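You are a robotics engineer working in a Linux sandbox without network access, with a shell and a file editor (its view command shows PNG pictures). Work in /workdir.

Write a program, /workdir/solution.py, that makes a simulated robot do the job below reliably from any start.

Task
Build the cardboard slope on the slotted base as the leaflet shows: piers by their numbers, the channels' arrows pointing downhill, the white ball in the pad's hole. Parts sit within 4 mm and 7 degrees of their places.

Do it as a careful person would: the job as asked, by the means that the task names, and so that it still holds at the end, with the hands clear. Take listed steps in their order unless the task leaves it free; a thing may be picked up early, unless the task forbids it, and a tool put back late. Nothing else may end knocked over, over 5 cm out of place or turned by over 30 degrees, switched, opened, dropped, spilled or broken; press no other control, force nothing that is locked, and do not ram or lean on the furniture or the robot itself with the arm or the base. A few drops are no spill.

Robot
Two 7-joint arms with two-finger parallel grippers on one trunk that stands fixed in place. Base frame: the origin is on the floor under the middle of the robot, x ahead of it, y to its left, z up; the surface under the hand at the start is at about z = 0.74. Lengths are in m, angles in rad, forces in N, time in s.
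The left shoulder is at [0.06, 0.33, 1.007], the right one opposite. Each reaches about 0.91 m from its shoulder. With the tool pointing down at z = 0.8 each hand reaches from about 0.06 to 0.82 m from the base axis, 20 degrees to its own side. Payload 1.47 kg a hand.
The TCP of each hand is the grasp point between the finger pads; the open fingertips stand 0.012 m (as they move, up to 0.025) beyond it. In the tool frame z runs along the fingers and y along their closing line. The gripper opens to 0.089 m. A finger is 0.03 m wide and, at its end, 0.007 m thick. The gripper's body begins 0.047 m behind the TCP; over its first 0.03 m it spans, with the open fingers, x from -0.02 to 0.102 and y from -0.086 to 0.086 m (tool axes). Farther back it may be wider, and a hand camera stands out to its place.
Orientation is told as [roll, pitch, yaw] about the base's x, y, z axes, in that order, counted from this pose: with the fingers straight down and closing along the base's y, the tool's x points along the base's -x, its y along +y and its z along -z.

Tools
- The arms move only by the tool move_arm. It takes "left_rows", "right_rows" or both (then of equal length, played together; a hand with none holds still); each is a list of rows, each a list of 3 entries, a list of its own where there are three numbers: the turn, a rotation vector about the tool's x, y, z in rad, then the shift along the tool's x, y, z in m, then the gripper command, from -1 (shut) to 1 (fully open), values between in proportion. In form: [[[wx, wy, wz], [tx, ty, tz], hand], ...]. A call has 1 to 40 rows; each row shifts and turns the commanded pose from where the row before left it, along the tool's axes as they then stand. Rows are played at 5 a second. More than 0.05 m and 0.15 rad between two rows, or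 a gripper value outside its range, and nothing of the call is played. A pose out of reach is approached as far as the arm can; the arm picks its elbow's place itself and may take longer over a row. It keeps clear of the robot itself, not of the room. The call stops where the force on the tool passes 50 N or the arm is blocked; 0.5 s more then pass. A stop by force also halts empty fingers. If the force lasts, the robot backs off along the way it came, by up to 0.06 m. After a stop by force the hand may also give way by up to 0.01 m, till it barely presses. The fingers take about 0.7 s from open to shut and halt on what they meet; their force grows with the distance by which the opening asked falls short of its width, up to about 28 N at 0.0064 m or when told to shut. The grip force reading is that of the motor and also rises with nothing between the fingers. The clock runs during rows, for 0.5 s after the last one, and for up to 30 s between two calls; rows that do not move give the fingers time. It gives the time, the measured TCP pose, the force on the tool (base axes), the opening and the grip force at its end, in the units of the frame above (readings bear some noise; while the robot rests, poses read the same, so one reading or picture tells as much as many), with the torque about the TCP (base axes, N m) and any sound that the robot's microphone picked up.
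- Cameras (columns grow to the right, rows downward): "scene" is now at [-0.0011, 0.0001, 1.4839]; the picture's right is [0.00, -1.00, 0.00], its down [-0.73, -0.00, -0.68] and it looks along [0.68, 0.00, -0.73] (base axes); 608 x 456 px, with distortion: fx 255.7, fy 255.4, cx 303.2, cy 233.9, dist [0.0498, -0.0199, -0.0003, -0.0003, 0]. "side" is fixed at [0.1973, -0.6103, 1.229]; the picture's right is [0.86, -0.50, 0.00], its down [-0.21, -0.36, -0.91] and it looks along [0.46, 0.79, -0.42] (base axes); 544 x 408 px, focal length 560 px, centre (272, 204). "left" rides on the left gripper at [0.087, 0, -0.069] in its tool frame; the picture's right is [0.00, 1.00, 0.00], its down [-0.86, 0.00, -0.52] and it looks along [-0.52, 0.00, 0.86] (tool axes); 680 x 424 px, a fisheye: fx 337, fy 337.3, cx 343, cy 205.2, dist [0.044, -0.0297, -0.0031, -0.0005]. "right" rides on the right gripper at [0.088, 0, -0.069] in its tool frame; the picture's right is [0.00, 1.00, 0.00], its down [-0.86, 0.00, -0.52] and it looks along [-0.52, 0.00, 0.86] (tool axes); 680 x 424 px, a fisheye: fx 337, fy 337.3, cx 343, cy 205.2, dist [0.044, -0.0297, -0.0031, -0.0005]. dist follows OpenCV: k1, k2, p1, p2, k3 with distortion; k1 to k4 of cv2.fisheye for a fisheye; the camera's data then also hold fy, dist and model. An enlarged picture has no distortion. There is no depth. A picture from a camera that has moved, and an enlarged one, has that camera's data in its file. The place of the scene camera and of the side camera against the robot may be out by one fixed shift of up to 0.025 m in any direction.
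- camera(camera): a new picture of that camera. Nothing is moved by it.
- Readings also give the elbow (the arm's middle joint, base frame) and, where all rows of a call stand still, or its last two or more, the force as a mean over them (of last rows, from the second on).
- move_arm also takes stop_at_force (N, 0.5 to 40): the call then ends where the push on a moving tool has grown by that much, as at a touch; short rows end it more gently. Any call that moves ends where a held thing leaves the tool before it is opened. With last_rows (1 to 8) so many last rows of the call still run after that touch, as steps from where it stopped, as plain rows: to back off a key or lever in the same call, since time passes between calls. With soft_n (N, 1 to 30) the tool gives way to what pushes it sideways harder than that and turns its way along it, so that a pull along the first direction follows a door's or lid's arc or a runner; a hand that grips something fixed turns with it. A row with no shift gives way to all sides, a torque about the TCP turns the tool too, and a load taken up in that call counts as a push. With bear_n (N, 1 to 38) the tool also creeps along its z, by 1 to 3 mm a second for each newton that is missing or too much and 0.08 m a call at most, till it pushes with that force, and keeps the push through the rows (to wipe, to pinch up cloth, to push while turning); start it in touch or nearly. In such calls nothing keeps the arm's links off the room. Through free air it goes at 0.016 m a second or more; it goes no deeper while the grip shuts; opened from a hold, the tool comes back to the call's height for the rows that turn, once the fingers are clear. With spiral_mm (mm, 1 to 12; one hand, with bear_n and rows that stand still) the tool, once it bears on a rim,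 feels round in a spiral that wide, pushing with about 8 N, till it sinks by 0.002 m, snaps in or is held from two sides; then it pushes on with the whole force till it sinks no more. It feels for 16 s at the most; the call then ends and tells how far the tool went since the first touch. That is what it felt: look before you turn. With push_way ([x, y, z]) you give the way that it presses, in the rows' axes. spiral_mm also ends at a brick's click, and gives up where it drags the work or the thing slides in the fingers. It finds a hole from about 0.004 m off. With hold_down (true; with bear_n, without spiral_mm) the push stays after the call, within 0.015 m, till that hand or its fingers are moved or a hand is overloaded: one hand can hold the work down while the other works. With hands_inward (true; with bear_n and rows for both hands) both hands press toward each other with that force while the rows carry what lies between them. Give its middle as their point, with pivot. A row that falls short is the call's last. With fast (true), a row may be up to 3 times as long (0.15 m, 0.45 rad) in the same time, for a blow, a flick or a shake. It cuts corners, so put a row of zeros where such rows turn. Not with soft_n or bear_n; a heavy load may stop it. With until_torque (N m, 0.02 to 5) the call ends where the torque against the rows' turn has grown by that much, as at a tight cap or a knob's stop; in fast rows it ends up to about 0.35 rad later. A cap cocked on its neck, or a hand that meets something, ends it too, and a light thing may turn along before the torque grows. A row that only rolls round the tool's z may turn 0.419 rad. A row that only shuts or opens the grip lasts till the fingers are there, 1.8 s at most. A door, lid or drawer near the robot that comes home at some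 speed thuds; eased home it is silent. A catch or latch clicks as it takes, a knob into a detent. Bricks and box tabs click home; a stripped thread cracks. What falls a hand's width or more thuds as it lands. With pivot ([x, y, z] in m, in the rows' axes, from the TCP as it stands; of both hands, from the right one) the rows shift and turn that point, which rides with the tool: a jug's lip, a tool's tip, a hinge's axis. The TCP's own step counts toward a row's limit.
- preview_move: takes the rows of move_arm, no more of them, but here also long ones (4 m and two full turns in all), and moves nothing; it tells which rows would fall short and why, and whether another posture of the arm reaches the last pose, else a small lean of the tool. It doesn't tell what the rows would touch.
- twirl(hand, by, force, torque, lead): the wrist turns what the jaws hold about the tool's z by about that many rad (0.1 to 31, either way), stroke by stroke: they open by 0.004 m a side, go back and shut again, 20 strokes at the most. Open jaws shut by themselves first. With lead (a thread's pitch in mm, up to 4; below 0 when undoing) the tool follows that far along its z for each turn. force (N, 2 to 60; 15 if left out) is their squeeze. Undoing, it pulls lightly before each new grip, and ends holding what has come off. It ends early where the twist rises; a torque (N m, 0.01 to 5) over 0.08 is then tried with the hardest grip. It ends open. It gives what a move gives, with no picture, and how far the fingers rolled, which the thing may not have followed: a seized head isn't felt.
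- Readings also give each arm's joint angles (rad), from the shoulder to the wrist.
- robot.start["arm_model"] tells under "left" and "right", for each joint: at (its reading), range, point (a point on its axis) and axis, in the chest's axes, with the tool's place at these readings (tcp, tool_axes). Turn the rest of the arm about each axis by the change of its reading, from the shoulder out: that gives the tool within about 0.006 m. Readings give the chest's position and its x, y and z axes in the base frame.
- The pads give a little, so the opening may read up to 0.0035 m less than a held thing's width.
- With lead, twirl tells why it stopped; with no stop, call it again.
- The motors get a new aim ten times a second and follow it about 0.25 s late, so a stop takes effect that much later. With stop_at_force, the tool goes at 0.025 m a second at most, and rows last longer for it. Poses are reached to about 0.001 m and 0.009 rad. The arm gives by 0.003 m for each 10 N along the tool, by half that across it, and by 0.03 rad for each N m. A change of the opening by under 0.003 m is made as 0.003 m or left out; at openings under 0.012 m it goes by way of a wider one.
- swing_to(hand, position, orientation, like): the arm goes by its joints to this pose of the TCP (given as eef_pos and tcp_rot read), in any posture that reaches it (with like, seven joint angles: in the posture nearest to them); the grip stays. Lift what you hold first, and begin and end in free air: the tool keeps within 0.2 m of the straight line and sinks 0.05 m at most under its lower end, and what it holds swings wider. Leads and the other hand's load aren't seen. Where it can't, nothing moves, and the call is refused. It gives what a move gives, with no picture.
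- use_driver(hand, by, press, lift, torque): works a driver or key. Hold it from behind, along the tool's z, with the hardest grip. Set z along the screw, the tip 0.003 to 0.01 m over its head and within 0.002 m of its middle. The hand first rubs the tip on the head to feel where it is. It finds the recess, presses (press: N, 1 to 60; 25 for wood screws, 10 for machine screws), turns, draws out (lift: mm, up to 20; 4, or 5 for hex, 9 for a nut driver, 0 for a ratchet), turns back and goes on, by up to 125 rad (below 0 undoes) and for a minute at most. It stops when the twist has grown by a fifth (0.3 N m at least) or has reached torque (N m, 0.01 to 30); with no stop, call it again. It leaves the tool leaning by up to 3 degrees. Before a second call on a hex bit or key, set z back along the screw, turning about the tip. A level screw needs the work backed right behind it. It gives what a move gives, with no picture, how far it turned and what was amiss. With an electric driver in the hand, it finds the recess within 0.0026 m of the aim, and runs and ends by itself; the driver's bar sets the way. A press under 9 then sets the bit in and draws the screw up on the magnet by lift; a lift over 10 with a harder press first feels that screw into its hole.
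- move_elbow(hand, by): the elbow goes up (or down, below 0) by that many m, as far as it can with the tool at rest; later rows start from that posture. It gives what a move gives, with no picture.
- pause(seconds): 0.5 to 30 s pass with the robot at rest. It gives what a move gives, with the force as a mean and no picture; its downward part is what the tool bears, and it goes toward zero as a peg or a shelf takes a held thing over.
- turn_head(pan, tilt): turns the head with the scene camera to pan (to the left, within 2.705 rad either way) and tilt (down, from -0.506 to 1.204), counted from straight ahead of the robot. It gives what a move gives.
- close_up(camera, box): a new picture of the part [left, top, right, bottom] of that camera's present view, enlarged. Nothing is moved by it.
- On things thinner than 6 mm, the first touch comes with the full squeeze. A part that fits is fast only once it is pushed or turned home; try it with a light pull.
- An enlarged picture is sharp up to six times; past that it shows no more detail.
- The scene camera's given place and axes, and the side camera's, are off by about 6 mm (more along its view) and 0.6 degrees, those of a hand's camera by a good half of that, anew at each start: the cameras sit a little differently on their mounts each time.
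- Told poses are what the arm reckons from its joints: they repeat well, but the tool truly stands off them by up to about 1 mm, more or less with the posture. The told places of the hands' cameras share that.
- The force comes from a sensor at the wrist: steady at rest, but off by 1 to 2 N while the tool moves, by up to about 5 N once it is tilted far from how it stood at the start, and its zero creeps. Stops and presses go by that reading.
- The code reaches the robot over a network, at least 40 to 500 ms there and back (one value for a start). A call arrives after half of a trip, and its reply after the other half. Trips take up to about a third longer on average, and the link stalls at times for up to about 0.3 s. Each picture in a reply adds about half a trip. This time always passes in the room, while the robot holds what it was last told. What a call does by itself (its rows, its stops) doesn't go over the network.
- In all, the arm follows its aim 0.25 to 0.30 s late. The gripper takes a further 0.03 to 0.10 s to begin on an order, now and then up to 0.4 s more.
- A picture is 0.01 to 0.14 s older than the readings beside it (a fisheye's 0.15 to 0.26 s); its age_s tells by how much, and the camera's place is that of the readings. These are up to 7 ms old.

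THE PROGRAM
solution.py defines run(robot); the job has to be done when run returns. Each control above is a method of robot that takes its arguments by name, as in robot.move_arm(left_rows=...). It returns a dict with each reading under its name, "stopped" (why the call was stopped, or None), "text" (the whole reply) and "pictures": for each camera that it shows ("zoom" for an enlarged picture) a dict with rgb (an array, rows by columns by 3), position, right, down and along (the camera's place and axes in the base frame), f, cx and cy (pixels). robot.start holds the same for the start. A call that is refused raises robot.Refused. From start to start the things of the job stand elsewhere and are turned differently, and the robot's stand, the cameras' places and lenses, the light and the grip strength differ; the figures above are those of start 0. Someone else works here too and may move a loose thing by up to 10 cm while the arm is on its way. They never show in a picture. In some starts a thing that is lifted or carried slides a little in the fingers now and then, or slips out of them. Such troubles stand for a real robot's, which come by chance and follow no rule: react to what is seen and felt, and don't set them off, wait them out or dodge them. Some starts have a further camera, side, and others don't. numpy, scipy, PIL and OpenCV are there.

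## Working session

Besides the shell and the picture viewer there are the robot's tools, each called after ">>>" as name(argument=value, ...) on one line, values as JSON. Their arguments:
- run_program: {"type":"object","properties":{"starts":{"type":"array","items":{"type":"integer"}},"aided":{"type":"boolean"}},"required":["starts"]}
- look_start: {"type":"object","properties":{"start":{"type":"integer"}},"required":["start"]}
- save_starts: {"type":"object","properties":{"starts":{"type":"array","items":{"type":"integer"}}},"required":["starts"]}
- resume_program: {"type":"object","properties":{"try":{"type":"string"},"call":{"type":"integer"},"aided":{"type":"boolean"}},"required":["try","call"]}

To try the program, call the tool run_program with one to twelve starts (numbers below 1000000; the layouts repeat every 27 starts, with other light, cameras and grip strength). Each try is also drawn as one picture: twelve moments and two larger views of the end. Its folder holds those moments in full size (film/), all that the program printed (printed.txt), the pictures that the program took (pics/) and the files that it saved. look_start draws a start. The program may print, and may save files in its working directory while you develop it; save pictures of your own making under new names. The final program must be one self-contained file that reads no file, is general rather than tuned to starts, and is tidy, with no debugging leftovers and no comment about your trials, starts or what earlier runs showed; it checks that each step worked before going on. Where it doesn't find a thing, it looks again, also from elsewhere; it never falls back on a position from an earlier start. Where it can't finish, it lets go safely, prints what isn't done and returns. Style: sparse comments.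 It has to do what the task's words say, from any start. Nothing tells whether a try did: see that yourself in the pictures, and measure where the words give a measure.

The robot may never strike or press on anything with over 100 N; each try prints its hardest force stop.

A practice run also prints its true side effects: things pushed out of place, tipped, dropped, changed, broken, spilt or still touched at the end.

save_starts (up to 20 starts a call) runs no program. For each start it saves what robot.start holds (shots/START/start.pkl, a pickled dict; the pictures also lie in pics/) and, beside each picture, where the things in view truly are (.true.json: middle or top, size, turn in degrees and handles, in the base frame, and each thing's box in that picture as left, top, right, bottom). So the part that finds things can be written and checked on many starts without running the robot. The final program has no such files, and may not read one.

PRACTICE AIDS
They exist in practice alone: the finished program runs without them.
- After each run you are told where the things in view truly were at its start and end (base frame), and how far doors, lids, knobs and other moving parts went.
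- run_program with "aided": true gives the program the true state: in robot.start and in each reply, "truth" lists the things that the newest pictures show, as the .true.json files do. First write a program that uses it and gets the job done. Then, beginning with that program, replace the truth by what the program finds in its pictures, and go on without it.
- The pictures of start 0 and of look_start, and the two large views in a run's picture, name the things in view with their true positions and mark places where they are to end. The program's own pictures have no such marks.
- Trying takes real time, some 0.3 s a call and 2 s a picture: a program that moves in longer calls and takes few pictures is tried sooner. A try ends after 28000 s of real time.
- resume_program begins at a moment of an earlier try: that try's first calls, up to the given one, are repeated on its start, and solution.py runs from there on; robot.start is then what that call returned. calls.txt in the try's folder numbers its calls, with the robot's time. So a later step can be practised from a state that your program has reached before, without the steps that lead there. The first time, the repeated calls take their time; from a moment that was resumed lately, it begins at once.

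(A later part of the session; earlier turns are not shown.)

```bash
cd /workdir; python tools/brief.py 035 | sed 's/\[#[0-9]* NOTE tilt[^]]*\]//g; s/  */ /g' | cut -c1-700; wc -l src/*.py; cat src/d_dbg.py
```

```text
035_start6: P1:L
 DROP4 [#46 slip] {f019 0.97 e2 t90 z753} {f022 0.97 e2 t90 z753} P2:L
 DROP1 [#73 slip] {f028 0.95 e1 t0 z790} P2:L P3:L [#117 slip] {f042 0.88 e0 t0 z776} P3:L P4:L
 DROP10 [#166 slip] {f056 0.99 e0 t90 z766} P4:L60>t {f062 0.96 e2 t90 z743} P4:R23 ~ [#231 STUCK there is no way to grip] pad:R
 DROP4 [#247 slip] pad:R B:L
 DROP15 [#286 slip] {f087 0.87 e1 t118 z757} {f090 0.96 e1 t118 z757} B:R20 lo:R
 DROP5 [#344 slip] {f108 0.9 e-1} lo:L251>t [#374 missed] {f118 0.88 e-1} lo:L211>t [#405 missed] {f128 0.85 e-1} lo:R225>t [#438 missed] {f138 0.95 e-1} lo:R231>t [#469 missed] {f148 0.94 e-1} lo:L239>t [#500 missed] {f158 0.96 e-1} lo:R244>t [#529 missed] [#529 STUCK a step keeps going wrong] up:R [#543 gone] {f175 0.78 e-1} up:R [#574 missed] {f186 0.8 e-1} up:R [#602 missed] {f197 0.79 e-1} up:R [#632 missed] {f208 0.78 e-1} up:R [#659 missed] up:R [#681 missed] up:R [#703 missed] [#703 STUCK a step keeps going wrong] ball:R
 DROP6 [#718 slip] ball:R117 #743 1509s
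035_start7: P1:L
 DROP2 [#44 slip] {f019 0.96 e0 t2 z798} P1:L P2:L
 DROP9 [#87 slip] {f033 0.95 e1 t0 z790} P3:L
 DROP2 [#112 slip] {f039 0.89 e1 t0 z776} P3:L P4:L
 DROP1 [#157 slip] {f053 0.92 e0 t12 z773} P4:L pad:R
 DROP5 [#203 slip] {f067 1.0 e1 t180 z748} {f070 1.0 e1 t180 z748} pad:R62>t pad:R48>t pad:L B:L
 DROP4 [#283 slip] {f087 0.93 e1 t90 z761} B:L22 [#305 missed] {f093 0.91 e1 t90 z761} B:L22 [#327 missed] {f099 0.95 e1 t90 z761} B:L22 [#352 slip] {f105 0.98 e1 t90 z743} lo:R15>t B:R75>t {f113 0.98 e0 t90 z743} B:L21 [#412 missed] {f119 0.99 e1 t90 z743} B:R21~ lo:R
 DROP2 [#474 slip] lo:R up:R
 DROP5 [#516 slip] up:R ball:R
 DROP9 [#555 slip] ball:R #582 1238s
035_start8: P1:L
 DROP5 [#42 slip] {f019 0.93 e0 t90 z761} P1:L54>t P1:L21 P2:L
 DROP0 [#100 slip] {f035 0.86 e1 t0 z790} P2:L P3:L
 DROP8 [#147 slip] {f049 0.99 e1 t90 z766} P3:L58>t {f055 0.94 e1 t90 z743} P3:R21 P4:L
 DROP5 [#218 slip] {f069 0.91 e1 t0 z781} P4:L pad:R
 DROP9 [#268 slip] {f084 0.99 e1 t0 z766} B:L
 DROP17 [#291 slip] {f090 0.08 e7 t0 z804} {f093 0.0 e462} {f098 0.0 e462} {f102 0.89 e1 t0 z804} B:R [#359 NOTE review pier 1 0.94 [ 1.9 -0.4 0.5] [-0.1 2.4 -0.6] top 4.1 vs truth [-0.6 0.5 0.9]] P1:L ~ lo:R
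 DROP0 [#406 slip] lo:R up:R
 DROP8 [#448 slip] up:L31 ball:R
 DROP5 [#491 slip] ball:R #522 1073s
035_start10: P1:L
 DROP10 [#41 slip] {f019 0.95 e0 t0 z798} P2:L
 DROP0 [#61 slip] {f025 0.96 e2 t0 z790} P2:L~ P3:L
 DROP6 [#113 slip] {f041 0.99 e2 t0 z770} P3:L~ P4:L
 DROP5 [#164 slip] {f057 0.94 e1 t0 z781} P4:L16~ [#194 poor pier 4 0.66] pad:R
 DROP0 [#213 slip] pad:R [#228 slip] pad:R [#238 gone] pad:R~ B:L
 DROP9 [#280 slip] {f091 1.0 e1 t0 z770} B:R~ ~ lo:R
 DROP11 [#351 slip] {f117 0.92 e0 t5 z796} [#368 NOTE review lower channel 0.94 [-0.8 1.5 3.2] [ 2.2 -3.2 0.9] top 3.6 vs truth [-0.1 -0. 0] lo:L up:R
 DROP9 [#404 slip] up:L~ [#437 didn't stay in its place] {f144 0.91 e1 t8 z835} up:L ball:R
 DROP1 [#487 slip] ball:R #515 972s
035_start11: P1:L
 DROP1 [#41 slip] {f019 0.97 e1 t0 z798} P1:L P2:L
 DROP9 [#85 slip] {f033 0.97 e1 t90 z761} P2:R22 P3:L
 DROP1 [#130 slip] {f047 0.95 e1 t11 z780} P3:L [#155 poor pier 3 0.39] [#158 poor pier 3 0.48]~ [#164 poor pier 3 0.42] P4:L
 DROP9 [#189 slip] {f067 0.94 e1 t58 z756} P4:L27 pad:R
 DROP10 [#234 slip] {f082 0.99 e1 t0 z766} B:L
 DROP11 [#256 slip] {f088 0.92 e1 t89 z762} B:L55>t B:R21 lo:R
 DROP2 [#327 slip] lo:R up:R
 DROP8 [#369 slip] {f123 0.97 e1 t28 z776} [#387 NOTE review lower channel 0.96 [3. 0.9 0.4] [ 1.2 -0.1 -0.1] top 3.1 vs truth [-0.6 -0.5 -] lo:R up:L30 [#412 gone] {f138 0.98 e1 t8 z759} up:L ball:R
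 DROP19 [#461 slip] ball:R12 [#467 gone] ball:R14 [#480 missed] ball:R23 [#486 gone] ball:R24 [#499 missed] ball:R33 [#505 gone] ball:R34 [#512 gone] ball:R43 [#519 gone] ball:R44 [#533 missed] ball:R53 [#539 gone] [#542 STUCK a step keeps going wrong] #546 1227s
035_start12: P1:L
 DROP1 [#41 slip] {f019 0.95 e0 t2 z798} P1:L P2:L
 DROP5 [#85 slip] {f033 0.93 e1 t0 z802} P2:L P3:L
 DROP7 [#130 slip] {f047 0.94 e1 t12 z781} P3:R P4:L
 DROP14 [#175 slip] {f061 0.91 e0 t15 z774} P4:R pad:R
 DROP3 [#220 slip] pad:R~ B:L
 DROP6 [#259 slip] {f085 1.0 e0 t0 z770} B:R [#286 poor backstop 0.59] lo:R14
 DROP2 [#311 slip] lo:R16 up:R
 DROP10 [#352 slip] {f117 0.98 e0 t24 z778} up:R ~ ball:R
 DROP0 [#410 slip] ball:R #442 912s
  109 src/a_geom.py
  216 src/b_shapes.py
  210 src/c_vision.py
  288 src/c_wfind.py
  120 src/d_dbg.py
  210 src/e_arm.py
  208 src/f_plan.py
  123 src/g_scene.py
  423 src/z_main.py
 1907 total
import pickle, time
np.set_printoptions(precision=2, suppress=True, linewidth=220)
_LOG = []
_COUNT = [0, 0]
_TRUTH = [None]
_TILTS = {}


def log(*a):
    if not _LOG:
        _LOG.append(open("log.txt", "w"))
    print(*a, file=_LOG[0], flush=True)


def fmt(frame):
    return "%s %s" % (np.round(frame[:3, 3] * 1000, 1), np.round(Rotation.from_matrix(frame[:3, :3]).as_euler("xyz") / DEG, 1))


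def fmd(d):
    return "%s %s" % (np.round(d[:3] * 1000, 1), np.round(d[3:] / DEG, 1))


def keep_view(hand, picture, view, reply):
    _COUNT[0] += 1
    _COUNT[1] += 1
    view.number = _COUNT[0]
    _TRUTH[0] = reply.get("truth")
    for t in _TRUTH[0] or []:
        if t["name"] in ("card pier", "card backstop") and t.get("tilt", 0) < 8:
            key = round(t["size"][2] * 1000)
            if abs(_TILTS.get(key, 0) - t.get("tilt", 0)) >= 2:
                log("NOTE tilt", key, t["tilt"], "%.0f %.0f %.0f" % tuple(np.array(t["centre"]) * 1000))
                _TILTS[key] = t["tilt"]
    ok, png = cv2.imencode(".png", np.ascontiguousarray(picture["rgb"]))
    pickle.dump((hand, {**picture, "rgb": png}, view.lens.frame, view.lens.gains, view.screens), open("v%03d.pkl" % view.number, "wb"))
    log("    #%d view" % _COUNT[1], view.number, hand)


def keep_state(tag, views, things, part=None, point=None):
    things = list(things) + [part] * (part is not None and part not in things)
    pickle.dump((tag, [v.number for v in views], [(t.name, t.frame, getattr(t.carrier, "name", getattr(t.carrier, "hand", None))) for t in things]), open("s%03d.pkl" % views[0].number, "wb"))
    if tag in ("fallen", "outlook"):
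        pickle.dump((part.name, point, _TRUTH[0], [v.frame for v in views]), open("%s%03d.pkl" % (tag[0], views[0].number), "wb"))


def versus(thing, full=False):
    word = {"pi": "pier", "ba": "backstop", "lo": "channel", "up": "channel", "pa": "pad", "ho": "holder"}[thing.name[:2]] if thing.name not in ("ball", "base") else {"ball": "white ball", "base": "base"}[thing.name]
    rows = [t for t in _TRUTH[0] or [] if word in t["name"] and "centre" in t and ("holder" in t["name"]) == (word == "holder")]
    if thing.name in CARDS:
        rows = [t for t in rows if abs(max(t["size"]) * 1000 - max(HEIGHTS[thing.name], 52)) < 0.5]
    if not rows:
        return ""
    t = min(rows, key=lambda t: np.linalg.norm(thing.middle - t["centre"]))
    return "vs truth %s" % np.round((thing.middle - t["centre"]) * 1000, 1) + (" %s" % {k: v for k, v in t.items() if k in ("centre", "yaw", "tilt", "foot_top_z")} if full else "")


DROPS = ["pier 1", "pier 2", "pier 3", "pier 4", "pad", "backstop", "lower channel", "upper channel", "ball"]
GIVEN_UP = []
SEED = 2


RESUME = None


def prepare(robot):
    if RESUME:
        out = dict(robot.pause(seconds=0.5))
        out["pictures"] = {hand: robot.camera(camera=hand)["pictures"][hand] for hand in HANDS}
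        return out


def resume(builder):
    if not RESUME:
        return False
    import base64
    key = tuple(np.round(builder.left.frame[:2, 3], 2)) + tuple(np.round(builder.right.frame[:2, 3], 2))
    states = pickle.loads(base64.b64decode(RESUME))
    name, things, lost, lenses, bases, clutter, given_up, _ = min(states, key=lambda s: np.abs(np.array(s[-1]) - key).sum())
    log("NOTE resume", name)
    S = builder.scene
    for a, f, c in things:
        S[a].put(S[a].at(f))
    for a, f, c in things:
        if c in S.things:
            S[a].put(S[a].at(inverse(S[c].frame) @ f, S[c]))
    S[lost[0]].put(S[lost[0]].at(lost[1]), False)
    for arm in builder.rig.arms:
        arm.lens.frame, arm.lens.gains = lenses[arm.hand]
        builder.bases[arm] = bases[arm.hand]
    S.clutter = clutter
    GIVEN_UP.extend(given_up)
    return True


def maybe_drop(builder, arm, goal):
    part = arm.part
    if part.name in DROPS:
        DROPS.remove(part.name)
        r = np.random.default_rng(int(abs(builder.rig.robot.start["left_eef_pos"][1]) * 1e5) * 20 + len(DROPS) + 1000003 * SEED)
        way = [arm.aim, builder.raised(arm, arm.aim), builder.raised(arm, goal), goal]
        steps = [f for a, b in zip(way, way[1:]) for f in path(arm.hand, a, b, 0.03, 0.13)]
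        k = int(r.random() * (len(steps) - 1))
        arm.go(*steps[:k + 1], shift=0.031, turn=0.131)
        log("NOTE test drop", part.name, k, len(steps))
        arm.opening = arm.width + 4 * MM
        arm.go(*steps[k + 1:k + 6], shift=0.031, turn=0.131)


def log_call(rig, control, arguments):
    r = rig.readings
    _COUNT[1] += 1
    for arm in rig.arms:
        if arguments.get("hand") == arm.hand or arm.hand + "_rows" in arguments:
            y, l = yaw_and_lean(arm.frame[:3, :3])
            opts = {k: v for k, v in arguments.items() if "rows" not in k and k not in ("hand", "position", "orientation", "like")}
            log("    #%d %.0fs %s %s y%.1f l%s w%.1f/%.0f F%s e%.2f J%s %s %s" % (_COUNT[1], r["time"], arm.hand[0], np.round(arm.frame[:3, 3] * 1000, 1), y / DEG, np.round(l / DEG, 1),
                arm.width * 1000, arm.reading("grasp_force"), np.round(arm.reading("ft_force"), 1), arm.reading("elbow")[1], np.round(arm.reading("joint angles"), 1), opts or "", (r["stopped"] or "")[:60]))
            for line in r["text"].splitlines():
                if any(w in line.lower() for w in ("sound", "thud", "short", "click", "since the first", "left the")):
                    log("      TEXT", line[:250])
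```

```bash
cd /workdir; cat src/z_main.py
```

```text
CRUISE = TABLE + 0.128
OUTLOOKS = (("right", 0.55, -0.2), ("left", 0.55, 0.2), ("right", 0.6, -0.38), ("right", 0.44, -0.1), ("left", 0.44, 0.15),
            ("right", 0.44, -0.42))


def outlook(arm, x, y):
    """A pose from which the hand's camera has a wide view of the table."""
    return pose((x, y, 1.08), attitude(azimuth(arm.hand, (x, y)) + arm.side * 20 * DEG, (0, -5 * DEG)))


class Builder:
    def __init__(self, robot):
        self.rig = Rig(robot)
        self.left, self.right = self.rig.arms
        self.scene = Scene()
        self.bases = {}

    def arm(self, hand):
        return self.left if hand == "left" else self.right

    def partner(self, arm):
        return self.left if arm is self.right else self.right

    # Getting about

    def raised(self, arm, frame):
        low = min(lowest(frame @ own, boxes) for own, boxes in arm.load())
        return within_reach(arm.hand, shifted(frame, UP * max(CRUISE - low, 0)))

    def travel(self, arm, goal):
        """Goes up, over and down to the goal, by a way that is clear of what stands on the table."""
        obstacles, load = self.scene.obstacles(arm.part), arm.load()

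        def clearance(frames):
            return min(obstacles.gaps(frame @ own, boxes, 0.02).min() for frame in frames for own, boxes in load)

        up, over = self.raised(arm, arm.aim), self.raised(arm, goal)
        needed = min(0.015, clearance([up, over]) - 2 * MM)
        for pulls in sorted(itertools.product((0, 0.05, 0.12), repeat=2), key=sum):
            way = [up] + [shifted(frame, (-pull, 0, 0)) for frame, pull in zip((up, over), pulls)] + [over, goal]
            if clearance(path(arm.hand, way[1], way[2], 0.02, 0.15)) >= needed:
                break
        arm.go(*(frame for before, frame in zip([arm.aim] + way, way) if not np.allclose(before, frame, atol=1e-4)))

    def unwind(self, arm):
        """Takes an empty hand high up and sets its arm straight, if the elbow has wandered."""
        if abs(arm.reading("joint angles")[2]) > 0.55:
            log("NOTE unwind", arm.hand, arm.reading("joint angles"))  #DBG
            place = np.clip(arm.aim[:3, 3], (0.5, -0.6, 1.05), (0.56, 0.34, 1.1))
            self.travel(arm, within_reach(arm.hand, pose(place, attitude(yaw_and_lean(arm.aim[:3, :3])[0]))))
            arm.swing(arm.aim, arm.reading("joint angles")[6])

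    def park(self, arm, *places):
        """Puts an idle hand on its own side of these places, with its camera turned to them."""
        wanted = max(arm.side * place[1] for place in places) + 0.38
        y = np.clip(wanted, 0.1, 0.34 if arm is self.left else 0.56)
        x = np.clip(0.55 - (wanted - y), 0.44, 0.55)
        goal = pose((x, arm.side * y, 1.05), attitude(-arm.side * 90 * DEG, (-arm.side * 15 * DEG, 0)))
        self.open_up(arm)
        self.unwind(arm)
        if np.abs(difference(arm.aim, goal)).max() > 0.04:
            self.travel(arm, goal)

    def open_up(self, arm):
        """Takes an empty hand up and opens it, so that its camera has a free view."""
        if arm.opening < WIDEST:
            arm.go(self.raised(arm, arm.aim))
            arm.opening = WIDEST

    # Finding things

    def survey(self):
        scene = self.scene
        if resume(self): return  #DBG
        for arm in (self.right, self.left):
            arm.step(UP * max(1.1 - arm.aim[2, 3], 0))
        for arm in (self.right, self.left):
            arm.swing(outlook(arm, 0.55, 0.2 * arm.side), -2.8)
        views = {arm: arm.look() for arm in self.rig.arms}
        for name, arm in (("base", self.left), ("leaflet 1", self.right), ("leaflet 2", self.right), ("holder", self.left)):
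            if not self.spot(arm, scene[name], views[arm]):
                self.find(scene[name])
        self.calibrate(self.right, views[self.right])
        self.travel(self.right, outlook(self.right, 0.55, -0.2))
        views[self.right] = self.right.look()
        for name in ("pad", "lower channel", "upper channel", "ball"):
            self.spot(self.right, scene[name], views[self.right])
        self.calibrate(self.left, views[self.left])
        self.read_holder()
        for name in ("pad", "lower channel", "upper channel", "ball"):
            if not scene[name].known:
                self.find(scene[name])
        scene.clutter = clutter_map(views.values(), scene.others())

    def calibrate(self, arm, first):
        """Learns how the camera sits on its mount, from the base as it looks at several turns of the wrist."""
        base = self.scene["base"]
        self.park(self.partner(arm), base.middle)
        for height in (0.95, 0.98, 0.93):
            views, arm.lens.frame = [first], np.eye(4)
            for yaw, aside in ((90, 0), (180, 0.08), (270, 0.16)):
                spot = (*base.middle[:2] + (0, aside * arm.side), height)
                self.travel(arm, within_reach(arm.hand, pose(spot, attitude(arm.side * yaw * DEG))))
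                views.append(arm.look())
            fit_mount(views, base)
            if base.fit > 0.85:
                break
        if base.fit < 0.6:
            raise Stuck("the base can't be measured")
        self.bases[arm] = base.frame
        log("calibrated", arm.hand, round(base.fit, 2), fmt(base.frame), "lens", fmd(difference(np.eye(4), arm.lens.frame)))  #DBG

    def read_holder(self):
        """Tells the cards in the holder apart, from above both of its ends."""
        scene, arm, views = self.scene, self.left, []
        holder = scene["holder"]
        for along in (-0.06, 0.06):
            x, y, z = carry(holder.frame, (along, 0, 0.2))
            self.travel(arm, within_reach(arm.hand, pose((x - 0.1, min(y, 0.36), z), attitude(np.pi, (0, -25 * DEG)))))
            views.append(arm.look(holder.middle + UP * 0.04, 0.13))
        holder.frame = flat(*holder.frame[:2, 3], yaw_of(holder.frame))
        fit(views, [holder], {holder: ON_TABLE, views[1]: POSE_PLAY}, scene.others(), (12, 8, 5) + FINE)
        for card in sort_cards(views, holder):
            scene[card.name].put(card)
        free = {holder: play((3, 3, 0), (0, 0, 2)), views[1]: POSE_PLAY}
        fit(views, [holder] + scene.riders(holder), free, scene.others(), FINE)
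        log("holder", round(holder.fit, 2), fmt(holder.frame), versus(holder), [c.name[-1] + " %.2f" % c.fit for c in scene.riders(holder)])  #DBG

    def spot(self, arm, thing, view):
        """Looks for a thing in a wide picture; a part is confirmed by a close look."""
        for found in self.scene.seek(thing, view):
            log("seek", thing.name, round(found.fit, 2), fmt(found.frame))  #DBG
            if thing.name in ORDER:
                close = self.confirm(arm, found)
                if not found.known or thing.shape is BALL and (found.fit < 0.7 or not looks_white(close, found, self.scene.others())):
                    continue
                self.scene.rest(found)
            if thing.shape is HOLDER:
                found.own = max(found.own @ HOLDER.turns, key=lambda frame: frame[:3, 0] @ thing.frame[:3, 0])
            thing.put(found)
            return True
        return False

    def find(self, thing):
        """Searches for a thing from one outlook after another, starting near where it was last."""
        scene, last, visited, best = self.scene, thing.middle, [], thing.at(thing.frame)
        log("FIND", thing.name, np.round(last * 1000))  #DBG
        for hand, x, y in sorted(OUTLOOKS, key=lambda place: np.linalg.norm(last[:2] - (0.12, 0) - place[1:])):
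            arm = self.arm(hand)
            self.open_up(arm)
            self.park(self.partner(arm), (x, y))
            self.unwind(arm)
            self.travel(arm, outlook(arm, x, y))
            view = arm.look()
            keep_state("outlook", [view], scene.others(), thing)  #DBG
            if self.spot(arm, thing, view):
                return
            for point in [last] + stray_spots(view, scene.others(), last)[:2] if thing.shape.tone == RED else []:
                if best.fit < 0.7 and len(visited) < 5 and all(np.linalg.norm((point - seen)[:2]) > 0.06 for seen in visited):
                    visited.append(point)
                    found = self.look_round(thing, point)
                    if found.fit > 0.15 and (found.fit < 0.7 or np.linalg.norm((found.middle - point)[:2]) > 0.07):
                        found = self.look_round(thing, found.middle)
                    best = max(best, found, key=lambda candidate: candidate.fit)
            if best.fit > 0.55:
                break
        if best.fit < 0.35:
            raise Stuck(f"the {thing.name} can't be found")
        scene.rest(best)
        thing.put(best)

    def look_round(self, part, point):
        """Searches from three sides for a cardboard part that may lie anyhow near the point."""
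        scene, views = self.scene, []
        base, holder = scene["base"], scene["holder"]
        point = np.r_[point[:2], TABLE + 0.02]
        arm = self.left if point[1] > 0.03 else self.right
        self.park(self.partner(arm), point)
        self.unwind(arm)
        for yaw in (azimuth(arm.hand, point) + arm.side * 35 * DEG, 90 * DEG * arm.side, 270 * DEG * arm.side):
            place = np.clip(point + 0.06 * attitude(yaw)[:, 0], (0.44, -0.6, 0.97), (0.66, 0.35, 0.97))
            self.travel(arm, within_reach(arm.hand, pose(place, attitude(yaw))))
            views.append(arm.look(point, 0.15))
        base.frame = self.bases.get(arm, base.frame)
        free = {holder: play((8, 8, 0), (0, 0, 5)), **dict.fromkeys(views, POSE_PLAY)}
        fit(views, [base, holder] + scene.riders(base) + scene.riders(holder), free, scene.others())
        keep_state("fallen", views, scene.others(), part, point)  #DBG
        guesses = [spot.frame for spot in [scene.seat(part)] + scene.slots(part)]
        found = search_fallen(views, part, scene.others(), point, guesses)
        for twin in scene.twins(part) if found.fit < 0.55 else []:
            on_top = search_fallen(views, part, scene.others(twin), point, guesses)
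            if on_top.fit > 0.55 and on_top.middle[2] > twin.middle[2] + 6 * MM:
                found = on_top
        log("  fallen", part.name, round(found.fit, 2), fmt(found.frame), versus(found, True))  #DBG
        return found

    def confirm(self, arm, part, spans=COARSE):
        """Takes a close look at a part that lies loose or in the holder; it is then known better, or not at all."""
        scene, holder = self.scene, self.scene["holder"]
        before = part.frame  #DBG
        if part.carrier is holder:
            view = arm.look(part.middle, 0.1)
            free = {holder: play((5, 5, 0), (0, 0, 3)), part: play((0.2, 0.4, 0), (0.2, 0.5, 0.3))}
            fit([view], [holder] + scene.riders(holder), free, scene.others(), spans)
            holder.known = holder.fit > 0.5
            log("  holder fit", round(holder.fit, 2), versus(holder))  #DBG
        else:
            view = arm.look(part.middle, 0.03 + np.linalg.norm(part.shape.high - part.shape.middle))
            refit([view], part, play((5, 5, 0), 0) if part.shape is BALL else LOOSE, scene.others(), spans)
            part.known = part.fit > (0.5 if part.shape is BALL else 0.7 if part.level and part.name not in CARDS else 0.4)
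        keep_state("confirm", [view], scene.others(), part)  #DBG
        log("  confirm", part.name, round(part.fit, 2), fmd(difference(before, part.frame)), versus(part))  #DBG
        return view

    def inspect(self, arm, part, goal, span):
        """Fits the base or the holder, and the part that is at or over its goal there, to fresh pictures."""
        scene, carrier = self.scene, goal.carrier
        free = {carrier: play((3, 3, 0), (0, 0, 1))}
        if carrier.shape is BASE:
            carrier.frame, free[carrier] = self.bases[arm], play((1.2, 1.2, 0.5), (0, 0, 0.1))
        before = part.own, carrier.frame  #DBG
        views = [arm.look(goal.middle, 0.1 if part.shape is CHANNEL else 0.08)]
        if part.name in CARDS:
            views.append(self.partner(arm).look(goal.middle, 0.09))
            free[views[1]] = play(2, 0.2)
        keep_state("inspect", views, scene.others(), part)  #DBG
        built = [carrier] + [thing for thing in scene.riders(carrier) if thing is not part]
        fit(views, built, free, scene.others(), (4,) + FINE)
        free[part] = play(3, 0 if part.shape is BALL else 3)
        free.update({scene[name]: play((0.2, 0.3, 0), (0, 0.7, 0)) for name in PIERS_UNDER.get(part.name, ())})
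        hold = part.own
        fit(views, built + [part], free, scene.others(), (span,) + FINE)
        if part is arm.part and part.fit < 0.85:
            if part.fit < 0.7: log("NOTE poor fit in hand", part.name, round(part.fit, 2))  #DBG
            fit_slid(views, part, hold, scene.others())
        log("  inspect", part.name, "base %.2f" % carrier.fit, fmd(difference(before[1], carrier.frame)), "part %.2f" % part.fit, fmd(difference(before[0], part.own)), "dev", fmd(part.offset(goal)), versus(part))  #DBG

    # Handling parts

    def aim_at(self, arm, part, spans):
        self.confirm(arm, part, spans)
        if part not in self.scene.others():
            raise Setback(f"the {part.name} isn't where it was")

    def approach(self, arm, part, grip):
        """Brings the fingers to the part, after a look from high up and one from just over it."""
        arm.go(self.raised(arm, arm.aim))
        arm.opening = grip.opening
        self.travel(arm, self.raised(arm, part.frame @ grip.tool))
        self.aim_at(arm, part, COARSE)
        away = way_out(part.frame @ grip.tool)
        top = carry(part.frame, part.shape.corners)[..., 2].max()
        hover = away * (top + 0.008 - lowest(part.frame @ grip.tool, gripper_boxes(grip.opening)))
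        arm.go(shifted(part.frame @ grip.tool, hover), shift=0.005, stop_at_force=6)
        self.aim_at(arm, part, FINE)
        arm.settle(shifted(part.frame @ grip.tool, hover), (0, 0, fingertip(grip.opening)))
        feel = 6 * MM * part.lies_flat
        stopped = arm.step(away * ((part.frame @ grip.tool)[2, 3] - arm.frame[2, 3] - feel), shift=0.003, stop_at_force=5)
        if feel:
            arm.step(UP * MM)
        log("  at grip", fmd(difference(grip.tool, inverse(part.frame) @ arm.frame)), stopped or "")  #DBG

    def pick(self, arm, part, grip):
        self.approach(arm, part, grip)
        miss = difference(grip.tool, inverse(part.frame) @ arm.frame)
        if np.linalg.norm(miss[:3]) < (11 if part.lies_flat else 5) * MM:
            arm.grip(grip.width - 5 * MM)
        if not arm.grips_something or abs(arm.width - grip.width) > 2.8 * MM:
            part.known = False
            arm.grip(grip.opening)
            arm.back_off()
            raise Setback(f"the fingers missed the {part.name}")
        arm.part = part
        part.put(part.at(inverse(nudged(grip.tool, miss * (1, 0, 1, 0, 1, 0))), arm))
        arm.step(UP * 0.018, shift=0.004)

    def slide(self, arm, card, press, spot):
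        """Presses on a flat card that is hemmed in, and draws it into the open."""
        self.approach(arm, card, press)
        way = spot.middle - card.middle
        card.put(spot, known=False)
        arm.step(way, shift=0.004, bear_n=4)

    def insert(self, arm, goal):
        """Lowers the held part into its goal on the base or the holder, lets go and checks that it stays there."""
        part = arm.part
        entry = {CHANNEL: NOTCH, PAD: 5, BALL: 3}.get(part.shape, DECK - SLOT_FLOOR) * MM
        sunk = 1.5 * MM if part.shape is PAD else 3.2 * MM

        def over(height):
            return shifted(goal.frame @ inverse(part.own), UP * (entry + height))

        def proud():
            return part.middle[2] - goal.middle[2] + 0.05 * abs(part.offset(goal)[4]) * (part.shape is CHANNEL)

        maybe_drop(self, arm, over(0.016))  #DBG
        self.travel(arm, over(0.016))
        for _ in range(3):
            self.inspect(arm, part, goal, 7)
            arm.move(over(0.004), shift=0.004, stop_at_force=5)
            self.inspect(arm, part, goal, 3)
            arm.settle(over(0.003), part.own[:3, 3])
            log("  ready", fmd(part.offset(goal)))  #DBG
            arm.step(-UP * (entry + 0.006), shift=0.001, stop_at_force=4)
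            log("  down", fmd(part.offset(goal)))  #DBG
            if proud() < sunk:
                break
            if part.shape is not BALL:
                arm.step(UP * 0.0015)
                arm.move(arm.aim, bear_n=7, spiral_mm=3, push_way=(-arm.aim[2, :3]).tolist())
                log("  SPIRAL", fmd(part.offset(goal)))  #DBG
            self.inspect(arm, part, goal, 5)
            if proud() < sunk:
                break
            arm.step(UP * (entry + 0.012 - proud()), shift=0.004)
        else:
            raise Setback(f"the {part.name} won't go in")
        arm.release(goal)
        self.inspect(arm, part, goal, 4)
        if part.fit < 0.35 or not part.is_at(goal):
            part.known = False
            raise Setback(f"the {part.name} didn't stay in its place")
        part.put(goal)

    def set_down(self, arm, spot, known):
        """Takes the held part over a spot, lowers it till it touches and lets go."""
        try:
            self.travel(arm, shifted(spot.frame @ inverse(arm.part.own), UP * 0.025))
        finally:
            if arm.part:
                with contextlib.suppress(Setback):
                    arm.step(UP * (TABLE - 0.01 - lowest(arm.part.frame, arm.part.shape.boxes)), shift=0.003, stop_at_force=4)
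            if arm.part:
                arm.release(spot, known)

    def transfer(self, plan, failed):
        arm, part = self.arm(plan.hand), self.scene[plan.goal.name]
        origin = part.at(part.own, part.carrier)
        log("==", part.name, plan.hand, "cost %.1f" % plan.cost, "grip", fmt(plan.grip.tool), "open %.0f" % (plan.grip.opening * 1000), "to", getattr(plan.goal.carrier, "name", "table"), fmt(plan.goal.frame))  #DBG
        try:
            self.park(self.partner(arm), part.middle, plan.goal.middle)
            self.unwind(arm)
            if not plan.grip.width:
                self.slide(arm, part, plan.grip, plan.goal)
                return
            self.pick(arm, part, plan.grip)
            if plan.goal.carrier:
                self.insert(arm, plan.goal)
            else:
                self.set_down(arm, plan.goal, known=plan.goal.level)
        except Exception:
            failed[part].append((plan.hand, origin.frame @ plan.grip.tool))
            if arm.part:
                self.set_down(arm, origin, known=False)
            raise

    def withdraw(self):
        for arm in self.rig.arms:
            with contextlib.suppress(Setback):
                self.park(arm, self.scene["base"].middle)

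    def review(self, strict):
        """Looks at what is built from both ends. A part that is out of place, or leans, counts as loose again."""
        scene, base = self.scene, self.scene["base"]
        self.withdraw()
        views = [arm.look(carry(base.frame, (x, 0, 0.05)), 0.13) for arm in self.rig.arms for x in (-0.1, 0.1)]
        free, parts = dict.fromkeys(views, play(3, 0.3)), scene.riders(base)
        fit(views, [base] + parts, free, scene.others())
        keep_state("review", views, scene.others())  #DBG
        sightings = [part.at(part.own, base) for part in parts]
        for seen in sightings:
            free[seen] = play((3, 3, 1), 0) if seen.shape is BALL else play(3, 3)
        fit(views, [base] + sightings, free, scene.others())
        for part, seen in zip(parts, sightings):
            tops = [carry(thing.frame, UP * part.shape.high[2]) for thing in (seen, part)]
            leans = strict and part.name in PIERS and scene.topmost(part) is part and np.linalg.norm(tops[0] - tops[1]) > 4 * MM
            astray = not seen.is_at(part, 3 if strict and part.shape is CHANNEL else 4, 6)
            log("NOTE review" if leans or seen.fit < 0.4 or astray else "  review", part.name, "%.2f" % seen.fit, fmd(seen.offset(part)), "top %.1f" % (np.linalg.norm(tops[0] - tops[1]) / MM), versus(seen))  #DBG
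            if leans or astray or seen.fit < 0.4:
                part.put(part.at(seen.frame), known=seen.fit > 0.7)

    def build(self):
        scene, failed, turns, reviewed = self.scene, collections.defaultdict(list), collections.Counter(), False
        self.survey()
        while scene.missing() or not reviewed:
            part = (scene.missing() or [None])[0]
            lost = [other for other in scene.missing() if other not in scene.others()]
            turns[part] += 1
            try:
                if turns[part] > 20:
                    raise Stuck("a step keeps going wrong")
                if part is scene["lower channel"] and turns[part] == 1 and not lost:
                    scene.name_channels()
                if lost:
                    self.find(lost[0].carrier if lost[0].known else lost[0])
                elif not reviewed and (part is None or part.shape is CHANNEL):
                    self.review(strict=turns[part] < 6)
                    reviewed = True
                else:
                    plan = scene.next_plan(failed)
                    if plan is None:
                        raise Stuck(f"there is no way to grip the {part.name}")
                    self.transfer(plan, failed)
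                    reviewed = reviewed and part.name == "lower channel"
            except Setback as setback:
                log("SETBACK", getattr(part, "name", ""), setback)  #DBG
                print("Trying again:", setback)
                reviewed = False
            except Stuck as reason:  #DBG
                log("STUCK", part.name, reason)  #DBG
                GIVEN_UP.append(part.name)  #DBG


def run(robot):
    builder = Builder(robot)
    try:
        builder.build()
    except Exception as reason:
        log("STUCK", reason, __import__("traceback").format_exc())  #DBG
        builder.withdraw()
        print("Not in place:", ", ".join(part.name for part in builder.scene.missing()), "-", reason)
    else:
        print("The slope is built.")
```

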